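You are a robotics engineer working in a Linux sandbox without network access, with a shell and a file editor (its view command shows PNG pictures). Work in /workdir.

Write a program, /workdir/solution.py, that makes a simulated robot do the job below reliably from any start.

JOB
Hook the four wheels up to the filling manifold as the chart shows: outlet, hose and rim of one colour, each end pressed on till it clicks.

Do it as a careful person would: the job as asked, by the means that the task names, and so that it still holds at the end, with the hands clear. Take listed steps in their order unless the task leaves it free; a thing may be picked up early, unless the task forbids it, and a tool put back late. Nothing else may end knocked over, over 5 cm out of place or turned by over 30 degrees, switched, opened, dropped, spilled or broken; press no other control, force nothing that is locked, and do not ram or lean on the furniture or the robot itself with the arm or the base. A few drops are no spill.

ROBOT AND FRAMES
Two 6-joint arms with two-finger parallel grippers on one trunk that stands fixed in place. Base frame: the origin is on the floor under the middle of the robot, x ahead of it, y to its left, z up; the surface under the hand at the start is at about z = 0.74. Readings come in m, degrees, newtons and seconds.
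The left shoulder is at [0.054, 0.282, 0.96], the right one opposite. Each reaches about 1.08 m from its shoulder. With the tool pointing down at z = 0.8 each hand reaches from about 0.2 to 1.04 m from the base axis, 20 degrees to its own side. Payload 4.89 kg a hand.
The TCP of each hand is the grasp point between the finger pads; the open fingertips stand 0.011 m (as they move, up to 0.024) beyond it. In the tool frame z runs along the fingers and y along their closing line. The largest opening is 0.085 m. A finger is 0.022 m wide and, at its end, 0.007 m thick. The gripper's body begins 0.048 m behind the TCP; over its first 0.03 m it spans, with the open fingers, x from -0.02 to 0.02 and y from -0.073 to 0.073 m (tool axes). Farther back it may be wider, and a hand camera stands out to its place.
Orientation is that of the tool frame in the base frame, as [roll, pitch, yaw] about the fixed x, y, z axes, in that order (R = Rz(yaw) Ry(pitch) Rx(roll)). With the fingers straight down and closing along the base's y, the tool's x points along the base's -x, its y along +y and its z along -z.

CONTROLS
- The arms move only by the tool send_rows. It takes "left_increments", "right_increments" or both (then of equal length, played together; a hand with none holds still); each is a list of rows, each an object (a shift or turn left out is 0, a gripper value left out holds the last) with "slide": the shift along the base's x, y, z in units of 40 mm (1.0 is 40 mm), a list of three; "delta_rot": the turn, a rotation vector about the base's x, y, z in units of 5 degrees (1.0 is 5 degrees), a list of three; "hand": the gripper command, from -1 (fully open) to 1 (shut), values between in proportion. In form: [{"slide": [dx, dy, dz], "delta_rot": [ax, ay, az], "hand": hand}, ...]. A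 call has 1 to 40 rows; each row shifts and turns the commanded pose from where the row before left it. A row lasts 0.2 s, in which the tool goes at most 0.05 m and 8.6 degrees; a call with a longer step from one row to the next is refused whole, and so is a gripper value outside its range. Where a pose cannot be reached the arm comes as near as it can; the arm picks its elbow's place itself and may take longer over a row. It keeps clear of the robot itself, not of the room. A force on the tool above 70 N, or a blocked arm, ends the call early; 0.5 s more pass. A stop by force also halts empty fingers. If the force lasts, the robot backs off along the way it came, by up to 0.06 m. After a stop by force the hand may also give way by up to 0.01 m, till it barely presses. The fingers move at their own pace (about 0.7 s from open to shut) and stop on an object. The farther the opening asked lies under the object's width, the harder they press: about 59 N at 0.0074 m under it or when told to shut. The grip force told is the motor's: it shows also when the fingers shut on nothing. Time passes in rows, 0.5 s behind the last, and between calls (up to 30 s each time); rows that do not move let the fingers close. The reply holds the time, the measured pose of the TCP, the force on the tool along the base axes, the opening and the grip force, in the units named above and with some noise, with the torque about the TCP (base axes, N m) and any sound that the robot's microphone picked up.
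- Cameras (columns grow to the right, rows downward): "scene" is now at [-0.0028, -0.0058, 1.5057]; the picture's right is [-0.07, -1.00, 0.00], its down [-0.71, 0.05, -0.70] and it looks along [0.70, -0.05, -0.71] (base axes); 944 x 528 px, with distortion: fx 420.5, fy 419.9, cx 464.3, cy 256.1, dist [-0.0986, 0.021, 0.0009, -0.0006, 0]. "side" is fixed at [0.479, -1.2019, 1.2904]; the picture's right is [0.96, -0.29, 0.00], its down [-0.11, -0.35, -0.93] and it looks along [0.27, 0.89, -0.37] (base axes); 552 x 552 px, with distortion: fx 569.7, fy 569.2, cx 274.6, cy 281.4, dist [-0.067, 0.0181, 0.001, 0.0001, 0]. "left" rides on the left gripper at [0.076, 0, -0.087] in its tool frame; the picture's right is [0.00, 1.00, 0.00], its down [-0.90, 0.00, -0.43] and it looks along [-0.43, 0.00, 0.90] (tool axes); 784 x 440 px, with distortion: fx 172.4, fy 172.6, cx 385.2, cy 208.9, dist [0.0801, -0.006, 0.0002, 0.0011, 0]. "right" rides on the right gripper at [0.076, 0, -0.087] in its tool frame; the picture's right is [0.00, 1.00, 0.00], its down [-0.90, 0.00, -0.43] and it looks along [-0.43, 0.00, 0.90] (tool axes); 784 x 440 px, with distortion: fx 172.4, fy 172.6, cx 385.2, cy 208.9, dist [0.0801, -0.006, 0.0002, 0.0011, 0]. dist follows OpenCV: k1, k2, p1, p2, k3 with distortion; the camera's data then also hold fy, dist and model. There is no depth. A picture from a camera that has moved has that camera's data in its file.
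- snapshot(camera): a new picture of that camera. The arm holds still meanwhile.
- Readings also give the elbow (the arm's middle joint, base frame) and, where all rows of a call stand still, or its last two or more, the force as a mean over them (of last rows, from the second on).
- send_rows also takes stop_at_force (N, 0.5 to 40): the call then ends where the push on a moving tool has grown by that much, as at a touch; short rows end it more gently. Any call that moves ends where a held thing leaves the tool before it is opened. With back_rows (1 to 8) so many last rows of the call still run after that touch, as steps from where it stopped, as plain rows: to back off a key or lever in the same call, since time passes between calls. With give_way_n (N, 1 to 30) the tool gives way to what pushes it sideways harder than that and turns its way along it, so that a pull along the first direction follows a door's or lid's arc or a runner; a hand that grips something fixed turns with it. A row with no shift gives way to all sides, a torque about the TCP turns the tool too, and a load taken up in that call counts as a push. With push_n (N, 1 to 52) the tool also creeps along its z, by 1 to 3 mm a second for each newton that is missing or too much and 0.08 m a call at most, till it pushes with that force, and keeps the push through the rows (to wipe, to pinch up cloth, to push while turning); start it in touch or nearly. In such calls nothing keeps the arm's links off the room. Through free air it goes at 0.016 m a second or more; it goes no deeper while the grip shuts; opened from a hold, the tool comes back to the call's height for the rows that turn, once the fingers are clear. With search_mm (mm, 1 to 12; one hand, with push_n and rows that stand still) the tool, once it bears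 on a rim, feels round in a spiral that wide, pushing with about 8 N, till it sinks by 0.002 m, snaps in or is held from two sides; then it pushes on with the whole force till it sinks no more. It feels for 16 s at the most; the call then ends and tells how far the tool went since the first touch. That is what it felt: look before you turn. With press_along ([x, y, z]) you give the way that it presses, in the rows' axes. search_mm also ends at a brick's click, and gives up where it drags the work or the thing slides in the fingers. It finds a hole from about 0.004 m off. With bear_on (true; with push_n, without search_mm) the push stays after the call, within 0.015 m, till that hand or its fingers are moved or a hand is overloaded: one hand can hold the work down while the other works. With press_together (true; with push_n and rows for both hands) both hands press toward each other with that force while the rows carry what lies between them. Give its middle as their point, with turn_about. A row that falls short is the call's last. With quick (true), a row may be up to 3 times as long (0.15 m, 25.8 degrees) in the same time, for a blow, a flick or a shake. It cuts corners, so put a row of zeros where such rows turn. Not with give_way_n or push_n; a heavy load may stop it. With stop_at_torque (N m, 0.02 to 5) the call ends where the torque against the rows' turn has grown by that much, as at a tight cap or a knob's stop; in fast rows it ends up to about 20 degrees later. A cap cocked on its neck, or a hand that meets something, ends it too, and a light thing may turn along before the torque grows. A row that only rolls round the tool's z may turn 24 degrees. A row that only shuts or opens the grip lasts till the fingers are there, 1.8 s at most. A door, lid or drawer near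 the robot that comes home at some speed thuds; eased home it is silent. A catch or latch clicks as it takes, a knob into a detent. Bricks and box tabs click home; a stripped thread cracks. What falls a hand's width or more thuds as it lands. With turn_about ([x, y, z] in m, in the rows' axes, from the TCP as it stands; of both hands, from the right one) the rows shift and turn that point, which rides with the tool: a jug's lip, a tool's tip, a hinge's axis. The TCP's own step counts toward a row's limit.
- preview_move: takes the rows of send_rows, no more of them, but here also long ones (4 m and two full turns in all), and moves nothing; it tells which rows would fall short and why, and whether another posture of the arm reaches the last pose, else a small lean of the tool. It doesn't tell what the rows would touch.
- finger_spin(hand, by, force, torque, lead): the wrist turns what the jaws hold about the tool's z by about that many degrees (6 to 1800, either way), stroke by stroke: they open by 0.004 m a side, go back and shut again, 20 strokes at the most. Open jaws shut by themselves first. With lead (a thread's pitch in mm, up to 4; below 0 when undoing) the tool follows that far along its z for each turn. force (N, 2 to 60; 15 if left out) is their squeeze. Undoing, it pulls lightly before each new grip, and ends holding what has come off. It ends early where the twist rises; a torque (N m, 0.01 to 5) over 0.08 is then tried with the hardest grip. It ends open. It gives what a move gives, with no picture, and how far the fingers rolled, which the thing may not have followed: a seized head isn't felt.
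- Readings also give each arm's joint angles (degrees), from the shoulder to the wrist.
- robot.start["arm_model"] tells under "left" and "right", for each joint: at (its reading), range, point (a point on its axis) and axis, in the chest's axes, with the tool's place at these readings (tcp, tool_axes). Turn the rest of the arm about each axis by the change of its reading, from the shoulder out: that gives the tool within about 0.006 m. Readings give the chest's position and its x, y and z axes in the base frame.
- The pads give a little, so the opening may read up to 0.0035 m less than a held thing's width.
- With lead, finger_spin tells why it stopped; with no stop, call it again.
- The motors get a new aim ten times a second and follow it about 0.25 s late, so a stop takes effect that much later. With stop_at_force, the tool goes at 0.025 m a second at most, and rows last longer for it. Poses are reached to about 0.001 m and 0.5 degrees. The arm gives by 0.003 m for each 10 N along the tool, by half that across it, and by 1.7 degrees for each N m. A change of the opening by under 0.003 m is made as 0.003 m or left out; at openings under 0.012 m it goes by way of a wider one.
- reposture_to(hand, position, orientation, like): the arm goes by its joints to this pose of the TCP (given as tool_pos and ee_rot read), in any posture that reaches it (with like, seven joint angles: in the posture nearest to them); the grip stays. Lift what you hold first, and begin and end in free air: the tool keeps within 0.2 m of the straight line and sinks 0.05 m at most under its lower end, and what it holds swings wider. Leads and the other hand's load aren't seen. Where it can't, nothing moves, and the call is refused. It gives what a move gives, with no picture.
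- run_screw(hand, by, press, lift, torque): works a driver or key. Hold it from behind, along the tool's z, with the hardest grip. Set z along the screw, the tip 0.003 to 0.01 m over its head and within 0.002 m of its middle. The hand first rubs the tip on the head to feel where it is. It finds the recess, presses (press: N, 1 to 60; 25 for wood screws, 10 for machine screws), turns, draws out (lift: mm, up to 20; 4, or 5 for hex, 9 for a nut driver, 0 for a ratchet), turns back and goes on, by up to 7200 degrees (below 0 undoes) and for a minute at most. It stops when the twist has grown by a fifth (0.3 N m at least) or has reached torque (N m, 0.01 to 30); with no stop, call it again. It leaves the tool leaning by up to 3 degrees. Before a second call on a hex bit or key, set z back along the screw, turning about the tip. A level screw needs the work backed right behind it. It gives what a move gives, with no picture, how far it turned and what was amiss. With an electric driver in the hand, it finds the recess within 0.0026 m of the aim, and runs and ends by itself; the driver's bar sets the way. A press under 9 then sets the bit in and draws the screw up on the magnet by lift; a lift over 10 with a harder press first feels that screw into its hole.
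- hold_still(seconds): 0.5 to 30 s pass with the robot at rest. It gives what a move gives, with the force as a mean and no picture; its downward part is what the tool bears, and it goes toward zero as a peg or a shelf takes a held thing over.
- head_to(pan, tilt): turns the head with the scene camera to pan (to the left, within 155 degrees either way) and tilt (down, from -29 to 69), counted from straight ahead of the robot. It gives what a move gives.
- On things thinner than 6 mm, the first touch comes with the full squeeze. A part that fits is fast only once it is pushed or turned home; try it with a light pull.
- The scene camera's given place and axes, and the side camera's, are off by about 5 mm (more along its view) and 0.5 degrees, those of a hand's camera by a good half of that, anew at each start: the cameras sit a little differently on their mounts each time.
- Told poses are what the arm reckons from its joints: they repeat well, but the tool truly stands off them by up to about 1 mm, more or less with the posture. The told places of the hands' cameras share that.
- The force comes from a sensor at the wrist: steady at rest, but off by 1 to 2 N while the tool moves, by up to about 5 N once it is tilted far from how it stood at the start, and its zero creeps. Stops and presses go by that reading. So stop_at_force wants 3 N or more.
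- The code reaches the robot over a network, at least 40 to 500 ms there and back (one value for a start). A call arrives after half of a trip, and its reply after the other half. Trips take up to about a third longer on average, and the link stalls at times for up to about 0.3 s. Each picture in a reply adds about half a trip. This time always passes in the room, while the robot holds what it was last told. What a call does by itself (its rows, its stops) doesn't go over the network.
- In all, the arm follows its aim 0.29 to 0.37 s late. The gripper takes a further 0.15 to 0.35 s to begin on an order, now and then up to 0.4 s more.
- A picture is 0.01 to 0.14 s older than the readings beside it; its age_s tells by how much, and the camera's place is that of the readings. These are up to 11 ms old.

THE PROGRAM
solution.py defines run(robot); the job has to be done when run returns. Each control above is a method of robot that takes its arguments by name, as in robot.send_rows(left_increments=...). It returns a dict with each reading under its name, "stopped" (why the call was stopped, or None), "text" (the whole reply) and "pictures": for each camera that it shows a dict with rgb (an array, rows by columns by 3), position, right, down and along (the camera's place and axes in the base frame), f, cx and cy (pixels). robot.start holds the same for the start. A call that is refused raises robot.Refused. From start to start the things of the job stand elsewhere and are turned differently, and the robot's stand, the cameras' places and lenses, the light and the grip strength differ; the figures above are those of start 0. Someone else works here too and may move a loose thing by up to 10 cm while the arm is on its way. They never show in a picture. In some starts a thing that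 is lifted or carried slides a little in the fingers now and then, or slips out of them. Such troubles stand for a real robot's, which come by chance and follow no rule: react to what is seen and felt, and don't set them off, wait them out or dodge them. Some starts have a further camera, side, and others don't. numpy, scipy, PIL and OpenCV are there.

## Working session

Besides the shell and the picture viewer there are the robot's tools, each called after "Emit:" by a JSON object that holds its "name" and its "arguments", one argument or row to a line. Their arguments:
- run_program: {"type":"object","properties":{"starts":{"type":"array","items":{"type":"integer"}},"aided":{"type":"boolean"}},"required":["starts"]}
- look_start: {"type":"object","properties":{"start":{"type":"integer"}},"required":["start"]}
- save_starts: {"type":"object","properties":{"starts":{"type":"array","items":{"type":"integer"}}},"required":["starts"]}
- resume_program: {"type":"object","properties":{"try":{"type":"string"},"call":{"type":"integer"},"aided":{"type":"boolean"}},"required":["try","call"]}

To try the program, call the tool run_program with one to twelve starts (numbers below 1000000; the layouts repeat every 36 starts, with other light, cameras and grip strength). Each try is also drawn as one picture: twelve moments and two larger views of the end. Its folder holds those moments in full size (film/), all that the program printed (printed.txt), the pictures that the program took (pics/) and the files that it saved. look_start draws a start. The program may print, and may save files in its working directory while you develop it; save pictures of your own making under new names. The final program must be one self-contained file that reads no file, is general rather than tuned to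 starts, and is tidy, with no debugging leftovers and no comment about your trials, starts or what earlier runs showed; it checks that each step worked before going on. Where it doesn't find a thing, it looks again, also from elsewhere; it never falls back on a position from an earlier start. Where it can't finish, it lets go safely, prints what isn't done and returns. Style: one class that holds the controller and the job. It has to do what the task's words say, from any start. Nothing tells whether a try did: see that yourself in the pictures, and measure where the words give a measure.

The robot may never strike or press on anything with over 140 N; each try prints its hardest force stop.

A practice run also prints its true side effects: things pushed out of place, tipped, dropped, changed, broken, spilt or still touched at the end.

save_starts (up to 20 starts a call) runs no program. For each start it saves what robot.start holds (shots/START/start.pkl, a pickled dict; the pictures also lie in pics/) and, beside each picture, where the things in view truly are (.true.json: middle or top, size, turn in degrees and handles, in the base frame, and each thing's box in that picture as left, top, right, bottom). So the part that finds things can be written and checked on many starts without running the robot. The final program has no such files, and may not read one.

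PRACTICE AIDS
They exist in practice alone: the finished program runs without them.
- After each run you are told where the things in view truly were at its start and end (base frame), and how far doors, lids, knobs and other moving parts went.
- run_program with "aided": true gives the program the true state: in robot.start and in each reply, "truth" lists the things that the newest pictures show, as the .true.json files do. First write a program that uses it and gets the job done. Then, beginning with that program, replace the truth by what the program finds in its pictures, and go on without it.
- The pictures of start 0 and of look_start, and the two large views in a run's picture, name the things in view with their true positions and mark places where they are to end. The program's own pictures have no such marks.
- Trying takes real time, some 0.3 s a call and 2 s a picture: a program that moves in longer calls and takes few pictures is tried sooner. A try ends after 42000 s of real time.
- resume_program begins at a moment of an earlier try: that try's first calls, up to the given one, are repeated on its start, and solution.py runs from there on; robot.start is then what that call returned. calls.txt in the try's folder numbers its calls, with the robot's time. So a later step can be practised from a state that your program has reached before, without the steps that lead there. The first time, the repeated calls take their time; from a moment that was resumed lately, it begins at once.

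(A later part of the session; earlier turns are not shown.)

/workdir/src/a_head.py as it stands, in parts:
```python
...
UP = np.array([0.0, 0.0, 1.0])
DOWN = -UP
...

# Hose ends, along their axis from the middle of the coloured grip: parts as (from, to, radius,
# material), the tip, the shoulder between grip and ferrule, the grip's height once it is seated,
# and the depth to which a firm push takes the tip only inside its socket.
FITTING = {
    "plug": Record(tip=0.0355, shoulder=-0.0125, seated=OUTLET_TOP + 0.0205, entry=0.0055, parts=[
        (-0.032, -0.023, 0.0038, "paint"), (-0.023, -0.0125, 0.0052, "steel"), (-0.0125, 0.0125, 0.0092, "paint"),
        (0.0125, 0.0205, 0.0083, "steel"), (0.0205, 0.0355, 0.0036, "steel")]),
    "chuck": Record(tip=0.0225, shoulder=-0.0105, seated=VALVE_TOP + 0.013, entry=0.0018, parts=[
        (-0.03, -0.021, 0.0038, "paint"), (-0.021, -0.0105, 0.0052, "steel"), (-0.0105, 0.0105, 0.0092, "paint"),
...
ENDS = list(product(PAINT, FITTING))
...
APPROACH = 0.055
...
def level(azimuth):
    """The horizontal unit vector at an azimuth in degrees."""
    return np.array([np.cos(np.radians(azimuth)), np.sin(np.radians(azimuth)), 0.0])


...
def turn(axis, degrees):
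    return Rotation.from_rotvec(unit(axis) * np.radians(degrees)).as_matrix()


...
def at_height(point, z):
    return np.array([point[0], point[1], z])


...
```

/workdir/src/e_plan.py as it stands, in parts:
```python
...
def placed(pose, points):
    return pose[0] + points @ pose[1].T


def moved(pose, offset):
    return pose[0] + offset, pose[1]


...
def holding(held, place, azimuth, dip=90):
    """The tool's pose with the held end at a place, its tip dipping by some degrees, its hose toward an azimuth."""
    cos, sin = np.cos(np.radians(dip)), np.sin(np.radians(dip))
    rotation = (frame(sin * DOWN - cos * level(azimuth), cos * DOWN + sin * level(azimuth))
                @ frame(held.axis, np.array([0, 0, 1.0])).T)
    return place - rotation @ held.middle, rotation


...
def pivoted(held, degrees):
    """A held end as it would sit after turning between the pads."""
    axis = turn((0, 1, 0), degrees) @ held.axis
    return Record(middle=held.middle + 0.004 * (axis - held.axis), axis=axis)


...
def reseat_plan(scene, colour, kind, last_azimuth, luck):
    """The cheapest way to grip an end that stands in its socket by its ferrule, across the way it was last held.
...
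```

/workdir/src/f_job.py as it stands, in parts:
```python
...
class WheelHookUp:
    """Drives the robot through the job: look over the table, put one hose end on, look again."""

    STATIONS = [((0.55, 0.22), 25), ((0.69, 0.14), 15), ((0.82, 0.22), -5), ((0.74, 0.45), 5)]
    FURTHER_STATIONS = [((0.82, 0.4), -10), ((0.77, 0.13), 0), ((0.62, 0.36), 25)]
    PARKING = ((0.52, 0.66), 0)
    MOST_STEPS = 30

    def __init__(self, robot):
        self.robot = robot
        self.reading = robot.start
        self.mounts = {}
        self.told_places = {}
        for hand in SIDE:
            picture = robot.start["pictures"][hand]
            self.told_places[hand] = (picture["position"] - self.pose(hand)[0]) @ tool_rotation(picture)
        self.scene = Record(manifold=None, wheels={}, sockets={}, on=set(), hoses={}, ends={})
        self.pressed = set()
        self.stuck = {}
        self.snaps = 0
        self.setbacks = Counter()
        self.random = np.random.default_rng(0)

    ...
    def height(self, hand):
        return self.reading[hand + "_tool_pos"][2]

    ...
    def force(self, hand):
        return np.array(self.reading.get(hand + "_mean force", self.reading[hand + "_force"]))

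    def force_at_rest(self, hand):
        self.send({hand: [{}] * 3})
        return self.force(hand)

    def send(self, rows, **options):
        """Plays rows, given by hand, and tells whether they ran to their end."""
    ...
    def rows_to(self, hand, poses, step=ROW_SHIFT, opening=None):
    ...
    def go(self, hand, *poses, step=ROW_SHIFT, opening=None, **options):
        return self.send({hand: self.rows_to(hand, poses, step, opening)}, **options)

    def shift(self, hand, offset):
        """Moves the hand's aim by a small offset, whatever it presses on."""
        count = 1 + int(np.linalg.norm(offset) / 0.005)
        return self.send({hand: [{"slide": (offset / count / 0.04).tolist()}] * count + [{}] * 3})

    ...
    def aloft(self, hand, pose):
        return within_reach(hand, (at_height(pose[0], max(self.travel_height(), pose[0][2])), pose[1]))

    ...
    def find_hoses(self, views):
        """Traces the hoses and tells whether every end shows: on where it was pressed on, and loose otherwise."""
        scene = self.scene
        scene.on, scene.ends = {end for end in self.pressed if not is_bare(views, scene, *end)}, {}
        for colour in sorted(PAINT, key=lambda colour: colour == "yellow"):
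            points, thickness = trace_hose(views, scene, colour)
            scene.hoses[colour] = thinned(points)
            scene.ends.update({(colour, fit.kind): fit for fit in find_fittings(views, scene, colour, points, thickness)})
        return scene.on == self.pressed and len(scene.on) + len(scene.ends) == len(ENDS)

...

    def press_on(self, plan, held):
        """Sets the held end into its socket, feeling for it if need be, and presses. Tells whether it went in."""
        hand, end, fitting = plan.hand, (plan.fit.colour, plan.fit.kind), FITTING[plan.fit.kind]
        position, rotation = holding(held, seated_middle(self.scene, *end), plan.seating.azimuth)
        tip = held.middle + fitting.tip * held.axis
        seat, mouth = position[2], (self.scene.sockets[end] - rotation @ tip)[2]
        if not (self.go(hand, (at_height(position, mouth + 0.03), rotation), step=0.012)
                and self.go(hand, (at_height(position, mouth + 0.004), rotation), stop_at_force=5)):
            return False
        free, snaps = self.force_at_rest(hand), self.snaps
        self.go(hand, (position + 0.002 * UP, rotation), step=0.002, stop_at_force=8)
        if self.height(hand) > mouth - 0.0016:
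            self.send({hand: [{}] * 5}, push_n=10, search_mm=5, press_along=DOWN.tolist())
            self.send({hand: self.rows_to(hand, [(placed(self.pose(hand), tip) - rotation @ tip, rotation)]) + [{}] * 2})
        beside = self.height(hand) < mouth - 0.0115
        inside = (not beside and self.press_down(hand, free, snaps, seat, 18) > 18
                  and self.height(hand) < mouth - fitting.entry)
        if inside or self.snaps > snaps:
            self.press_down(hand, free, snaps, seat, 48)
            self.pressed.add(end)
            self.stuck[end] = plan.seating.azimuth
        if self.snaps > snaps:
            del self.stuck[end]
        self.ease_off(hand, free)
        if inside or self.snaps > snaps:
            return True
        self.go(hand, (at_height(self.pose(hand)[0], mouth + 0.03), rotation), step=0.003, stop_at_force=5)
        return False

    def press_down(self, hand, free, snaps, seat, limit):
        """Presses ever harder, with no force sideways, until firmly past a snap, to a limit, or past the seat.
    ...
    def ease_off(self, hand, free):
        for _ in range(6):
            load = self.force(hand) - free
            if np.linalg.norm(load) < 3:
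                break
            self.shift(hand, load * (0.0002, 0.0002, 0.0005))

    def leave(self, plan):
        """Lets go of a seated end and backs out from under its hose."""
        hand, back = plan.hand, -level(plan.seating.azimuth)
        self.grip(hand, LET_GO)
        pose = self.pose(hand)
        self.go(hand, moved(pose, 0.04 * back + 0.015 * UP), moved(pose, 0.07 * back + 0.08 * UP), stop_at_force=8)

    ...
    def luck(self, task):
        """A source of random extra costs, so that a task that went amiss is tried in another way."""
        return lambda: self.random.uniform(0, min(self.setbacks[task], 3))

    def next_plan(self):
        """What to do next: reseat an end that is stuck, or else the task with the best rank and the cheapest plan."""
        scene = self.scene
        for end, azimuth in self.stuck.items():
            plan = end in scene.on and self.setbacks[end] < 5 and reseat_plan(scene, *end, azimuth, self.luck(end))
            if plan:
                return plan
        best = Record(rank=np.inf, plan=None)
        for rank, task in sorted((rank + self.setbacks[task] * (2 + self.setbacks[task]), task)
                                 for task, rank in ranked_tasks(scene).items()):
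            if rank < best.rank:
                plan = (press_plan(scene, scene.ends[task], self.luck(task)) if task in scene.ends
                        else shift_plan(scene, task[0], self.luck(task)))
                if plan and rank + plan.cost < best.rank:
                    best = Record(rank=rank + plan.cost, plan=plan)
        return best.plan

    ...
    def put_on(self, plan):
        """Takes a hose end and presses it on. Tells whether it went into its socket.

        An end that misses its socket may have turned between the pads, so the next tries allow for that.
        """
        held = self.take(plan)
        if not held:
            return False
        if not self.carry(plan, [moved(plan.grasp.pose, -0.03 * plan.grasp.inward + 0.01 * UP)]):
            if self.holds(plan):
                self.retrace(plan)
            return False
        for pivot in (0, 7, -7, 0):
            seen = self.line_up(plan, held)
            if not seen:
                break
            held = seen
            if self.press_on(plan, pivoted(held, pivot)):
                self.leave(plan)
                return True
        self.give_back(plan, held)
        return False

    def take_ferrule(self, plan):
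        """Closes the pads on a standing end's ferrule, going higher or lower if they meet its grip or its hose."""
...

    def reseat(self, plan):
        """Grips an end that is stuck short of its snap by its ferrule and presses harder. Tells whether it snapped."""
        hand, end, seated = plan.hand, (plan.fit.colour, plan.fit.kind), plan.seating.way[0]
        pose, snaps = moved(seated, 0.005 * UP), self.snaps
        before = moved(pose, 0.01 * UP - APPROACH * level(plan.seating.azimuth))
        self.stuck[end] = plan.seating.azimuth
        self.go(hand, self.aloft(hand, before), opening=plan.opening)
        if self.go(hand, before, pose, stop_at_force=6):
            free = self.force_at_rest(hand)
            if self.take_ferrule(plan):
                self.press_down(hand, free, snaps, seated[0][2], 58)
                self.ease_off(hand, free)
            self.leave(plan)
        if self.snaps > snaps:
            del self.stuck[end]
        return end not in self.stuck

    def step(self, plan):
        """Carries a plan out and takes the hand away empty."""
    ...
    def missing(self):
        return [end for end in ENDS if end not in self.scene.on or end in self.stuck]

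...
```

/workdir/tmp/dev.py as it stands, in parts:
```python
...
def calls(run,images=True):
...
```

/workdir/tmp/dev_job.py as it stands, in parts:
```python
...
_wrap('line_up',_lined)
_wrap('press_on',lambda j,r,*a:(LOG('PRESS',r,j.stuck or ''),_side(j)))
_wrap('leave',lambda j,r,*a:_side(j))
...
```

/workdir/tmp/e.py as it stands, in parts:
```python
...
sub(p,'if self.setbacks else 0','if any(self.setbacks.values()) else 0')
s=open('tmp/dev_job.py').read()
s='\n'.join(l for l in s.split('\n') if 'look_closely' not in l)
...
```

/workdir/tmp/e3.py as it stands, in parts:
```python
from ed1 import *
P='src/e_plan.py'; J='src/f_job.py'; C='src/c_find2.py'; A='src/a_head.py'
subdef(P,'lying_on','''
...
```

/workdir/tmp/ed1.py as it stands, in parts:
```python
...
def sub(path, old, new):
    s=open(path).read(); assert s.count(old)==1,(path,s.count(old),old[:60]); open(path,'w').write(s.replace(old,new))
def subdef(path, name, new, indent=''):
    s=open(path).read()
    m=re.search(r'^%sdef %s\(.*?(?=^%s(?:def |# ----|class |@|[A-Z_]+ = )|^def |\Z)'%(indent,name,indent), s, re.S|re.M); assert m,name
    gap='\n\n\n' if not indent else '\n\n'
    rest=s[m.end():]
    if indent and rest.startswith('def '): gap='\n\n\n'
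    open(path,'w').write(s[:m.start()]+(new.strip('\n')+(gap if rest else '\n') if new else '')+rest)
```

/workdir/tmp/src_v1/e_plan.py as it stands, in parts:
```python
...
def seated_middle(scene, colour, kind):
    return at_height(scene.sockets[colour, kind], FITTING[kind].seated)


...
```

View /workdir/tmp/o1.png

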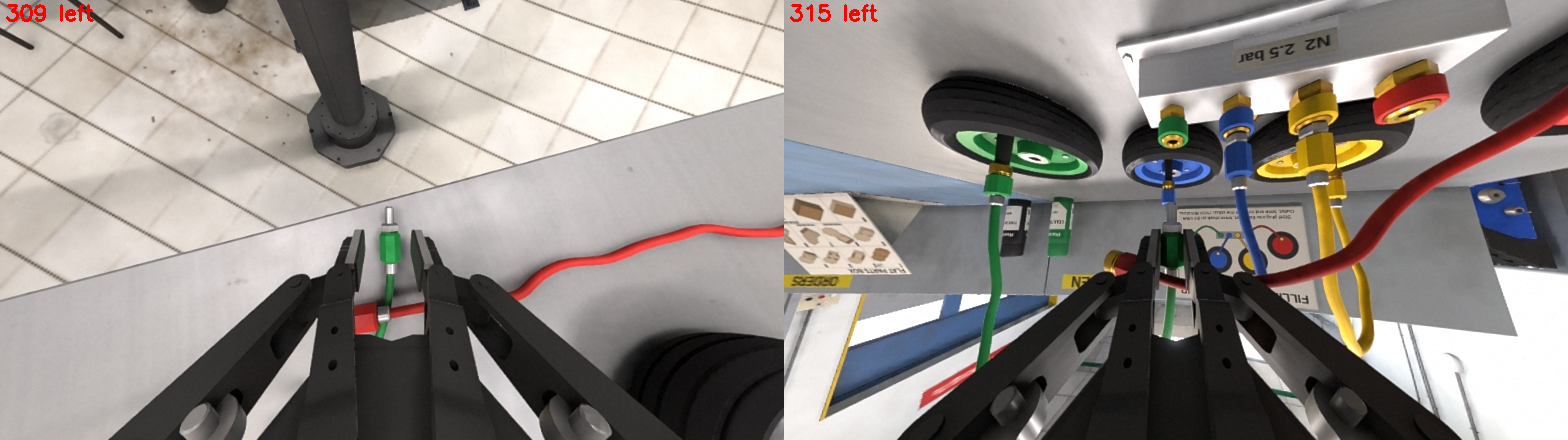

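View /workdir/tmp/o.png

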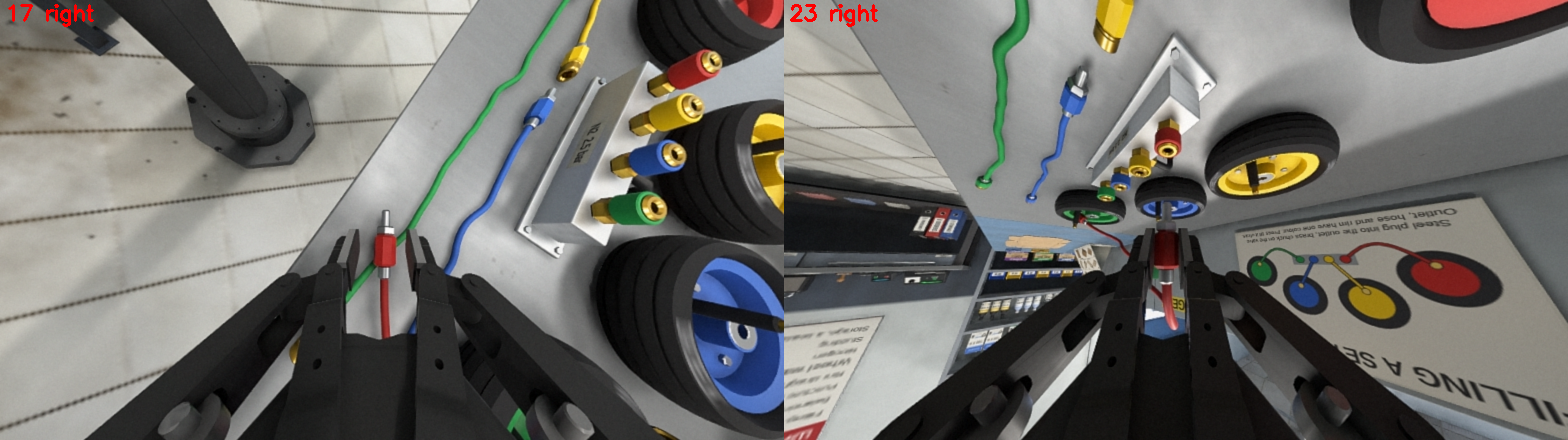

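```bash
cd /workdir && cat tmp/dev.py | head -40; python3 - <<'E'
import sys; sys.path.insert(0,'tmp')
from dev import *
C=calls('runs/020_start38',images=False)
for i in list(range(228,239))+list(range(317,322)):
    r=C[i][2]; h='right' if i<300 else 'left'
    print(i,{k:v for k,v in r.items() if k.startswith(h) and ('force' in k or 'moment' in k or 'pos' in k) and 'gripper' not in k})
print(C[231][2]['text'])
E
```

```text
import pickle,glob,cv2,os,sys,time,numpy as np
np.set_printoptions(precision=4,suppress=True,linewidth=200)
def calls(run,images=True):
    out=[]; f=open(f'{run}/calls.pkl','rb')
    while True:
        try: out.append(pickle.load(f))
        except EOFError: break
    files=sorted(x for x in glob.glob(f'{run}/pics/*.png') if not os.path.basename(x).startswith('000'))
    k=0
    for name,kw,r in out:
        for cam,p in (r.get('pictures') or {}).items():
            if name=='start': fn=f'{run}/pics/000_{cam}.png'
            else: fn=files[k]; k+=1; assert cam in fn
            p['file']=fn
            if images and os.path.exists(fn): p['rgb']=cv2.imread(fn)[:,:,::-1].copy()
    return out
def shots(run):
    """list of (camera, picture, last readings, truth)"""
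    res=[]; last=None
    for i,(name,kw,r) in enumerate(calls(run)):
        if name!='snapshot' and 'refused' not in r: last=r
        for cam,p in (r.get('pictures') or {}).items():
            p['call']=i; res.append((cam,p,last,{t['name']:t for t in r.get('truth',[])}))
    return res
def source(*parts):
    return ''.join(open(f).read() for f in sorted(glob.glob('/workdir/src/*.py')) if not parts or os.path.basename(f)[0] in parts)
def views_of(run,G):
    """all hand views of a run with truth"""
    S=shots(run); H=[s for s in S if s[0] in ('left','right')]; C={}
    for h in ('left','right'):
        own=[s for s in H if s[0]==h]; p,r=own[0][1],own[0][2]
        C[h]=(G['camera_mount']([s[1] for s in own[:4] if s[2][h+'_gripper_width']>0.084]),G['tool_rotation'](p).T@(p['position']-r[h+'_tool_pos']))
    V=[]
    for h,p,r,T in H:
        v=G['make_view'](p,*C[h],r[h+'_gripper_width']); v.truth=T; v.hand=h; v.rgb=p['rgb']; v.call=p['call']; v.opening=r[h+'_gripper_width']; V.append(v)
    return V
def scene_of(V,G):
    R=G['Record']; W={c:G['find_wheel'](V,c) for c in G['PAINT']}; m=G['find_manifold'](V,W)
    s=R(wheels=W,manifold=m,on=set(),sockets={},ends={},hoses={})
    for c in W: s.sockets[c,'plug']=m.outlets[c]; s.sockets[c,'chuck']=G['find_valve'](V,c,W[c])
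228 {'right_tool_pos': [0.8276, -0.331, 0.8533], 'right_force': [-0.8, 0.8, 3.0], 'right_moment': [-0.39, -0.26, -0.13]}
229 {'right_tool_pos': [0.8275, -0.331, 0.8532], 'right_force': [-0.6, 0.8, 3.0], 'right_mean force': [-0.65, 0.71, 3.02], 'right_moment': [-0.4, -0.24, -0.1]}
230 {'right_tool_pos': [0.8269, -0.3313, 0.8464], 'right_force': [-0.7, 0.3, 4.0], 'right_moment': [-0.36, -0.3, -0.17]}
231 {'right_tool_pos': [0.827, -0.3314, 0.8463], 'right_force': [-2.0, 0.3, 10.8], 'right_mean force': [-1.96, 0.17, 10.34], 'right_moment': [-0.3, -0.24, -0.15]}
232 {'right_tool_pos': [0.8271, -0.3316, 0.8459], 'right_force': [-2.7, 0.9, 15.6], 'right_mean force': [-2.71, 0.59, 15.65], 'right_moment': [-0.22, -0.19, -0.12]}
233 {'right_tool_pos': [0.827, -0.3316, 0.845], 'right_force': [-1.2, 1.5, 20.5], 'right_mean force': [-1.42, 1.36, 20.17], 'right_moment': [-0.16, -0.17, -0.13]}
234 {'right_tool_pos': [0.8268, -0.3318, 0.8426], 'right_force': [-1.1, 1.9, 20.6], 'right_mean force': [-1.41, 1.73, 22.27], 'right_moment': [-0.11, -0.15, -0.09]}
235 {'right_tool_pos': [0.8268, -0.3313, 0.8403], 'right_force': [-1.7, 2.5, 22.9], 'right_mean force': [-1.78, 2.36, 23.56], 'right_moment': [-0.08, -0.1, -0.1]}
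236 {'right_tool_pos': [0.8268, -0.3312, 0.8403], 'right_force': [-2.9, 0.5, 28.0], 'right_mean force': [-2.91, 0.53, 27.85], 'right_moment': [-0.1, -0.07, -0.08]}
237 {'right_tool_pos': [0.8259, -0.3312, 0.8404], 'right_force': [1.7, -1.8, 0.5], 'right_mean force': [2.9, -1.61, 1.63], 'right_moment': [-0.4, -0.33, -0.2]}
238 {'right_tool_pos': [0.826, -0.3313, 0.8404], 'right_force': [-0.4, -0.1, 3.1], 'right_mean force': [-0.45, 0.07, 2.99], 'right_moment': [-0.32, -0.23, -0.12]}
317 {'left_tool_pos': [0.78, -0.1226, 0.8534], 'left_force': [0.8, 2.6, -0.2], 'left_moment': [-0.21, 0.11, -0.35]}
318 {'left_tool_pos': [0.78, -0.1226, 0.8536], 'left_force': [0.6, 2.5, -0.2], 'left_mean force': [0.66, 2.54, -0.15], 'left_moment': [-0.18, 0.11, -0.34]}
319 {'left_tool_pos': [0.7798, -0.1225, 0.8492], 'left_force': [0.4, 3.1, 0.5], 'left_moment': [-0.27, -0.03, -0.41]}
320 {'left_tool_pos': [0.7745, -0.1243, 0.8351], 'left_force': [0.3, 2.8, 1.6], 'left_mean force': [-1.5, 3.15, 6.42], 'left_moment': [-0.24, -0.03, -0.39]}
321 {'left_tool_pos': [0.7744, -0.1245, 0.8351], 'left_force': [-0.1, 2.6, -0.4], 'left_mean force': [0.11, 2.53, -0.37], 'left_moment': [-0.24, -0.06, -0.38]}
time_s: 699.6
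left_tool_pos: [0.5196, 0.6599, 1.0201]
left_ee_rot: [-179.9, 0.0, 179.7]
left_force: [0.7, -0.5, 0.0]
left_mean force: [0.5, -0.43, -0.16]
left_moment: [0.09, 0.05, 0.01]
left_gripper_width: 0.0853
left_gripper_force: 0.0
left_joint angles: [-42.6, 3.8, 0.0, 104.3, 108.0, 89.9, -42.9]
left_elbow: [0.0861, 0.4339, 1.384]
right_tool_pos: [0.827, -0.3314, 0.8463]
right_ee_rot: [180.0, 45.8, -70.0]
right_force: [-2.0, 0.3, 10.8]
right_mean force: [-1.96, 0.17, 10.34]
right_moment: [-0.3, -0.24, -0.15]
right_gripper_width: 0.018
right_gripper_force: 51.0
right_joint angles: [-14.4, 57.8, 0.0, 50.2, 77.8, 53.7, -134.5]
right_elbow: [0.41, -0.5029, 1.186]
right joints allow a turn about the tool's z of: [310.0, -40.0]
chest position: [-0.0004, 0.0, 0.96]
chest axes: [[1.0, 0.0, 0.0002], [0.0, 1.0, -0.0001], [-0.0002, 0.0001, 1.0]]
head pan, tilt: [0.4, 44.7]
```

```bash
cd /workdir && cp -r src tmp/src_v4 && PYTHONPATH=tmp python3 - <<'E'
from ed1 import *
sub('src/a_head.py','''# Hose ends, along their axis from the middle of the coloured grip: parts as (from, to, radius,
# material), the tip, the shoulder between grip and ferrule, the grip's height once it is seated,
# and the depth to which a firm push takes the tip only inside its socket.
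''','''# Hose ends, along their axis from the middle of the coloured grip: parts as (from, to, radius,
# material), the tip, the shoulder between grip and ferrule, the grip's height once it is seated,
# and the least depths to which a light and a firm push take the tip when it is inside its socket.
''')
sub('src/a_head.py','entry=0.0055','entry=(0.0012, 0.005)')
sub('src/a_head.py','entry=0.0018','entry=(0.0004, 0.0018)')
sub('src/e_plan.py','''    """A held end as it would sit after turning between the pads."""
    axis = turn((0, 1, 0), degrees) @ held.axis
    return Record(middle=held.middle + 0.004 * (axis - held.axis), axis=axis)''','''    """A held end as it would sit between the pads if it were tipped toward the palm about its ferrule."""
    axis = turn((0, 1, 0), degrees) @ held.axis
    return Record(middle=held.middle + 0.02 * (axis - held.axis), axis=axis)''')
sub('src/f_job.py','''    MOST_STEPS = 30
''','''    MOST_STEPS = 30

    # The tries at a socket: how far the end is taken to be tipped in the hand, and whether to feel round for the mouth.
    TRIES = {"plug": [(0, False), (3.5, False), (7, False), (-3.5, False), (10.5, False), (0, True), (7, True)],
             "chuck": [(0, True), (7, True), (-7, True)]}
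''')
subdef('src/f_job.py','press_on','''    def press_on(self, plan, held, search):
        """Sets the held end into its socket and presses. Tells whether it went in; if not, it is lifted off again."""
        hand, end, fitting = plan.hand, (plan.fit.colour, plan.fit.kind), FITTING[plan.fit.kind]
        position, rotation = holding(held, seated_middle(self.scene, *end), plan.seating.azimuth)
        tip = held.middle + fitting.tip * held.axis
        mouth = (self.scene.sockets[end] - rotation @ tip)[2]
        if not (self.go(hand, (at_height(position, mouth + 0.03), rotation), step=0.012)
                and self.go(hand, (at_height(position, mouth + 0.004), rotation), stop_at_force=5)):
            return False
        press = Record(hand=hand, free=self.force_at_rest(hand), snaps=self.snaps, seat=position[2])
        self.go(hand, (position + 0.002 * UP, rotation), step=0.002, stop_at_force=8)
        if search and self.height(hand) > mouth - 0.0016:
            self.send({hand: [{}] * 5}, push_n=10, search_mm=5, press_along=DOWN.tolist())
            self.send({hand: self.rows_to(hand, [(placed(self.pose(hand), tip) - rotation @ tip, rotation)]) + [{}] * 2})
        inside = self.enters(press, mouth, *fitting.entry) or self.snaps > press.snaps
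        if inside:
            self.press_down(press, 48)
            self.pressed[end] = Record(azimuth=plan.seating.azimuth, snapped=self.snaps > press.snaps)
        self.ease_off(press)
        if not inside:
            self.go(hand, (at_height(self.pose(hand)[0], mouth + 0.03), rotation), step=0.003, stop_at_force=5)
        return inside

    def enters(self, press, mouth, light_depth, firm_depth):
        """Pushes lightly, then firmly, and tells whether the end is in its socket: not on the mouth, nor slid off it."""
        hand, start = press.hand, self.pose(press.hand)[0]
        self.press_down(press, 8)
        depth, drift = mouth - self.height(hand), np.linalg.norm((self.pose(hand)[0] - start)[:2])
        return (light_depth < depth < 0.0116 - drift / 2
                and self.press_down(press, 18) > 18 and mouth - self.height(hand) > firm_depth)
''',4)
subdef('src/f_job.py','press_down','''    def press_down(self, press, limit):
        """Presses ever harder, with no force sideways, until firmly past a snap, to a limit, or past the seat.

        The press holds the force on the free tool and the snaps heard before it. Gives the last push.
        """
        for _ in range(25):
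            load = self.force(press.hand) - press.free
            enough = min(limit, 24) if self.snaps > press.snaps else limit
            if load[2] > enough or self.height(press.hand) < press.seat - 0.003:
                break
            self.shift(press.hand, 0.003 * DOWN + 0.0002 * load * (1, 1, 0))
        return load[2]
''',4)
subdef('src/f_job.py','ease_off','''    def ease_off(self, press):
        for _ in range(6):
            load = self.force(press.hand) - press.free
            if np.linalg.norm(load) < 3:
                break
            self.shift(press.hand, load * (0.0002, 0.0002, 0.0005))
''',4)
sub('src/f_job.py','''        self.pressed = set()
        self.stuck = {}
''','''        self.pressed = {}
''')
sub('src/f_job.py','''        return scene.on == self.pressed and len(scene.on) + len(scene.ends) == len(ENDS)''','''        for end, fit in scene.ends.items():
            if np.linalg.norm(fit.middle - seated_middle(scene, *end)) > 0.02:
                self.pressed.pop(end, None)
        return scene.on == set(self.pressed) and len(scene.on) + len(scene.ends) == len(ENDS)''')
sub('src/f_job.py','''        for end, azimuth in self.stuck.items():
            plan = end in scene.on and self.setbacks[end] < 5 and reseat_plan(scene, *end, azimuth, self.luck(end))
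''','''        for end in self.missing():
            plan = (end in scene.on and self.setbacks[end] < 6
                    and reseat_plan(scene, *end, self.pressed[end].azimuth, self.luck(end)))
''')
sub('src/f_job.py','''        An end that misses its socket may have turned between the pads, so the next tries allow for that.
''','''        The camera cannot see how an end is tipped between the pads, so the tries after a miss allow for that.
''')
sub('src/f_job.py','''        for pivot in (0, 7, -7, 0):
''','''        for pivot, search in self.TRIES[plan.fit.kind]:
''')
sub('src/f_job.py','self.press_on(plan, pivoted(held, pivot))','self.press_on(plan, pivoted(held, pivot), search)')
subdef('src/f_job.py','reseat','''    def reseat(self, plan):
        """Grips an end that is stuck short of its snap by its ferrule and presses harder. Tells whether it snapped."""
        hand, end, seated = plan.hand, (plan.fit.colour, plan.fit.kind), plan.seating.way[0]
        pose, state = moved(seated, 0.005 * UP), self.pressed[end]
        before = moved(pose, 0.01 * UP - APPROACH * level(plan.seating.azimuth))
        state.azimuth = plan.seating.azimuth
        self.go(hand, self.aloft(hand, before), opening=plan.opening)
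        if self.go(hand, before, pose, stop_at_force=6):
            press = Record(hand=hand, free=self.force_at_rest(hand), snaps=self.snaps, seat=seated[0][2])
            if self.take_ferrule(plan):
                self.press_down(press, 58)
                self.ease_off(press)
                state.snapped = self.snaps > press.snaps
            elif self.setbacks[end]:
                del self.pressed[end]
            self.leave(plan)
        return state.snapped
''',4)
sub('src/f_job.py','''if end not in self.scene.on or end in self.stuck]''','''if end not in self.scene.on or not self.pressed[end].snapped]''')
sub('tmp/dev_job.py',"j.stuck or ''","[e for e,s in j.pressed.items() if not s.snapped] or ''")
E
grep -n "stuck" src/*.py; for r in 020_start60 020_start39 020_start51 020_start66; do echo == $r; grep -n -B14 "^TAKE None\|^CARRY False" runs/$r/log.txt | grep -v "    end\|    plan" | cut -c1-200; done
```

```text
src/f_job.py:26:        self.stuck = {}
src/f_job.py:261:            self.stuck[end] = plan.seating.azimuth
src/f_job.py:263:            del self.stuck[end]
src/f_job.py:303:        """What to do next: reseat an end that is stuck, or else the task with the best rank and the cheapest plan."""
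src/f_job.py:305:        for end, azimuth in self.stuck.items():
src/f_job.py:363:        """Grips an end that is stuck short of its snap by its ferrule and presses harder. Tells whether it snapped."""
src/f_job.py:367:        self.stuck[end] = plan.seating.azimuth
src/f_job.py:376:            del self.stuck[end]
src/f_job.py:377:        return end not in self.stuck
src/f_job.py:395:        return [end for end in ENDS if end not in self.scene.on or end in self.stuck]
== 020_start60
32-STEP 1 left red plug cost 9.0 | grasp c3.3 slant 55 open 0.027 az -82 at [0.68 0.4  0.75] | seat az 70 c0.0 | hang True land [0.76 0.45]
33- > put_on
34- > take
35-   #14 l t51 18  [0.6788, 0.3904, 1.0199] F [-0.9, 0.1, -0.7] w 0.0272  
36-   #15 l t55 15  [0.6779, 0.389, 0.8227] F [0.0, 0.3, 0.2] w 0.0272  
37-   #16 l t57 2 {'stop_at_force': 6} [0.6775, 0.3888, 0.7884] F [-0.1, -0.5, 0.3] w 0.0272  
38-   #17 snap left
39-NEAR [0.6762 0.3967 0.7492] [-0.13  0.99 -0.  ] m0.11 [-1.   0.8  0. ]
40-   #18 l t60 7 {'stop_at_force': 7} [0.6778, 0.3905, 0.7706] F [-0.6, -0.2, 0.4] w 0.0272 stopped in row 7 (left hand): the force on the tool changed  
41-   #19 l t62 5  [0.6784, 0.3896, 0.8223] F [-0.1, 0.1, -0.6] w 0.0272  
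42:TAKE None 0.0272
== 020_start39
117-STEP 2 right green hose cost 7.2 | grasp c0.7 slant 90 open 0.036 az -32 at [ 0.65 -0.1   0.74] beyond 0.18 | hang False to [0.78 0.03 0.78] az -66
118- > lay_anew
119- > take
120-   #65 r t202 21  [0.6477, -0.1011, 1.0195] F [-0.5, 0.1, -0.4] w 0.0356  
121-   #66 r t206 15  [0.6459, -0.1033, 0.8212] F [0.0, 0.0, 0.2] w 0.0356  
122-   #67 r t208 2 {'stop_at_force': 6} [0.6467, -0.1022, 0.7873] F [-0.6, 0.2, 0.3] w 0.0356  
123-   #68 r t210 7 {'stop_at_force': 7} [0.647, -0.1022, 0.7653] F [-0.3, 0.7, 0.2] w 0.0356  
124-   #69 r t213 1  [0.6468, -0.102, 0.7651] F [-1.0, 0.7, 0.5] w 0.0053  
125-TAKE [-0.0051  0.      0.0216] [1. 0. 0.] m0.00 0.0053
126- > carry
127-   #70 r t219 11 {'stop_at_force': 7} [0.6686, -0.1095, 0.8812] F [-0.8, 0.8, -3.4] w 0.0053 stopped in row 5 (right hand): the force on the tool changed 
128:CARRY False
--
180-STEP 3 right green hose cost 7.8 | grasp c0.7 slant 90 open 0.036 az -53 at [ 0.65 -0.11  0.74] beyond 0.18 | hang False to [0.78 0.03 0.78] az -66
181- > lay_anew
182- > take
183-   #99 r t303 24  [0.6439, -0.1016, 1.02] F [0.2, 0.1, 0.2] w 0.0361  
184-   #100 r t307 15  [0.6452, -0.1019, 0.8197] F [0.1, 0.2, 0.4] w 0.0361  
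185-   #101 r t309 2 {'stop_at_force': 6} [0.6452, -0.1019, 0.7872] F [0.3, 0.7, 0.5] w 0.0361  
186-   #102 r t312 7 {'stop_at_force': 7} [0.645, -0.1009, 0.7651] F [-0.3, 0.3, 0.6] w 0.0361  
187-   #103 r t314 1  [0.644, -0.1007, 0.7655] F [-3.1, 0.0, 1.6] w 0.0053  
188-TAKE [-0.0064  0.      0.022 ] [ 1.   -0.    0.01] m0.00 0.0053
189- > carry
190-   #104 r t320 11 {'stop_at_force': 7} [0.6705, -0.1102, 0.8889] F [-0.6, 0.6, -3.3] w 0.0053 stopped in row 6 (right hand): the force on the tool changed 
191:CARRY False
--
294-STEP 5 left green plug cost 8.9 | grasp c8.9 slant 45 open 0.036 az 64 at [0.71 0.   0.75] | seat az -80 c0.0 | hang False land [ 0.87 -0.18]
295- > put_on
296- > take
297-   #158 l t506 30  [0.7094, 0.0013, 1.0196] F [-0.3, -0.5, 1.1] w 0.0361  
298-   #159 l t509 15  [0.71, 0.0028, 0.821] F [0.0, -1.3, 1.1] w 0.0361  
299-   #160 l t512 2 {'stop_at_force': 6} [0.7106, 0.0066, 0.7889] F [0.2, -1.3, 1.7] w 0.0361  
300-   #161 snap left
301-NEAR [0.7083 0.0013 0.7488] [-0.45 -0.89 -0.12] m0.05 [-0.5 -1.  -0.1]
302-   #162 l t514 7 {'stop_at_force': 7} [0.7113, 0.0075, 0.7713] F [-0.8, -1.5, 3.7] w 0.0361 stopped in row 7 (left hand): the force on the tool changed  
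303-   #163 l t516 5  [0.7094, 0.0022, 0.8204] F [-0.6, -1.3, 0.3] w 0.0361  
304:TAKE None 0.0361
== 020_start51
33-STEP 1 left yellow plug cost 4.3 | grasp c0.4 slant 45 open 0.036 az -86 at [0.7  0.39 0.75] | seat az 70 c0.0 | hang True land [0.71 0.23]
34- > put_on
35- > take
36-   #14 l t44 20  [0.7038, 0.3819, 1.0208] F [2.9, 3.1, 2.6] w 0.0356  
37-   #15 l t48 15  [0.7044, 0.3818, 0.8203] F [3.3, 2.6, 3.4] w 0.0356  
38-   #16 l t50 2 {'stop_at_force': 6} [0.7035, 0.3814, 0.788] F [3.5, 2.8, 2.7] w 0.0356  
39-   #17 snap left
40-NEAR [0.7047 0.3932 0.7492] [-0.08  1.   -0.  ] m0.09 [1.6 2.7 0. ]
41-   #18 l t53 7 {'stop_at_force': 7} [0.7055, 0.3841, 0.7658] F [3.9, 2.5, 2.9] w 0.0356  
42-   #19 l t54 1  [0.7055, 0.384, 0.7658] F [4.4, 2.5, 2.9] w 0.0182  
43-TAKE [-0.0051  0.      0.0183] [ 0.71 -0.    0.7 ] m0.00 0.0182
44- > carry
45-   #20 l t61 26 {'stop_at_force': 7} [0.7064, 0.3541, 0.9115] F [-0.4, -0.1, -0.5] w 0.0182 stopped in row 15 (left hand): the force on the tool changed 
46:CARRY False
--
363-STEP 6 left green plug cost 3.4 | grasp c1.7 slant 45 open 0.027 az -103 at [0.7  0.02 0.75] | seat az 20 c0.0 | hang False land [ 0.82 -0.27]
364- > put_on
365- > take
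366-   #197 l t573 22  [0.698, 0.0062, 1.0207] F [2.8, 2.7, 2.3] w 0.0264  
367-   #198 l t577 15  [0.6971, 0.0079, 0.8204] F [3.2, 3.1, 2.4] w 0.0264  
368-   #199 l t579 2 {'stop_at_force': 6} [0.6968, 0.007, 0.7877] F [3.2, 1.9, 2.4] w 0.0264  
369-   #200 snap left
370-NEAR [0.6981 0.017  0.7492] [0.2  0.98 0.  ] m0.08 [-0.8  1.1 -0. ]
371-   #201 l t581 7 {'stop_at_force': 7} [0.6961, 0.0077, 0.7659] F [3.1, 2.4, 2.9] w 0.0264  
372-   #202 l t583 1  [0.6961, 0.0077, 0.7659] F [3.6, 2.9, 2.9] w 0.0182  
373-TAKE [-0.0051  0.      0.0185] [ 0.71 -0.    0.71] m0.00 0.0182
374- > carry
375-   #203 l t589 21 {'stop_at_force': 7} [0.7013, 0.0257, 0.8985] F [-2.0, -1.1, 0.0] w 0.0182 stopped in row 18 (left hand): the force on the tool changed 
376:CARRY False
--
743-STEP 12 left red plug cost 1.2 | grasp c0.1 slant 45 open 0.036 az 55 at [ 0.65 -0.08  0.75] | seat az 0 c0.0 | hang False land [0.82 0.28]
744- > put_on
745- > take
746-   #424 l t1216 31  [0.6555, -0.0679, 1.1002] F [-4.9, -2.5, -0.7] w 0.036  
747-   #425 l t1221 20  [0.6574, -0.0681, 0.8211] F [-5.5, -2.8, -0.1] w 0.036  
748-   #426 l t1223 2 {'stop_at_force': 6} [0.6576, -0.0675, 0.7875] F [-4.9, -2.7, -0.2] w 0.036  
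749-   #427 snap left
750-NEAR [ 0.6506 -0.0738  0.7492] [-0.55 -0.84 -0.  ] m0.07 [-1.2  1.3 -0. ]
751-   #428 l t1225 7 {'stop_at_force': 7} [0.6559, -0.0654, 0.766] F [-5.6, -3.2, -0.3] w 0.036  
752-   #429 l t1227 1  [0.6559, -0.0654, 0.766] F [-5.6, -3.2, -0.2] w 0.0182  
753-TAKE [-0.0048  0.      0.0189] [ 0.71 -0.    0.7 ] m0.00 0.0182
754- > carry
755-   #430 l t1233 19 {'stop_at_force': 7} [0.6705, -0.0331, 0.8947] F [0.4, 0.9, 1.2] w 0.0182 stopped in row 16 (left hand): the force on the tool changed 
756:CARRY False
== 020_start66
175-STEP 3 right blue plug cost 4.4 | grasp c2.2 slant 55 open 0.027 az -84 at [ 0.73 -0.07  0.75] | seat az -60 c0.0 | hang False land [ 0.74 -0.24]
176- > put_on
177- > take
178-   #97 r t294 30  [0.7269, -0.0723, 1.1003] F [-2.0, -1.4, -1.2] w 0.0271  
179-   #98 r t299 20  [0.7276, -0.0722, 0.8232] F [-2.2, -1.5, -1.1] w 0.0271  
180-   #99 r t301 2 {'stop_at_force': 6} [0.7267, -0.0732, 0.7886] F [-2.1, -1.3, -0.7] w 0.0271  
181-   #100 snap right
182-NEAR [ 0.7263 -0.0654  0.7492] [-0.12  0.99  0.  ] m0.09 [0.3 0.9 0. ]
183-   #101 r t304 7 {'stop_at_force': 7} [0.7267, -0.0722, 0.7673] F [-2.2, -1.6, -1.1] w 0.0271  
184-   #102 r t305 1  [0.7267, -0.0723, 0.7674] F [-2.1, -1.5, -0.9] w 0.0179  
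185-TAKE [-0.0047  0.      0.0189] [ 0.82 -0.    0.57] m0.00 0.0179
186- > carry
187-   #103 r t308 11 {'stop_at_force': 7} [0.7265, -0.0706, 0.8161] F [-1.9, -1.0, -1.5] w 0.0 stopped in row 3 (right hand): the held thing left the tool; 
188:CARRY FalseTraceback (most recent call last):
  File "<stdin>", line 23, in <module>
  File "/workdir/tmp/ed1.py", line 6, in subdef
    m=re.search(r'^%sdef %s\(.*?(?=^%s(?:def |# ----|class |@|[A-Z_]+ = )|^def |\Z)'%(indent,name,indent), s, re.S|re.M); assert m,name
                                                                                                                                 ^
AssertionError: press_on
```

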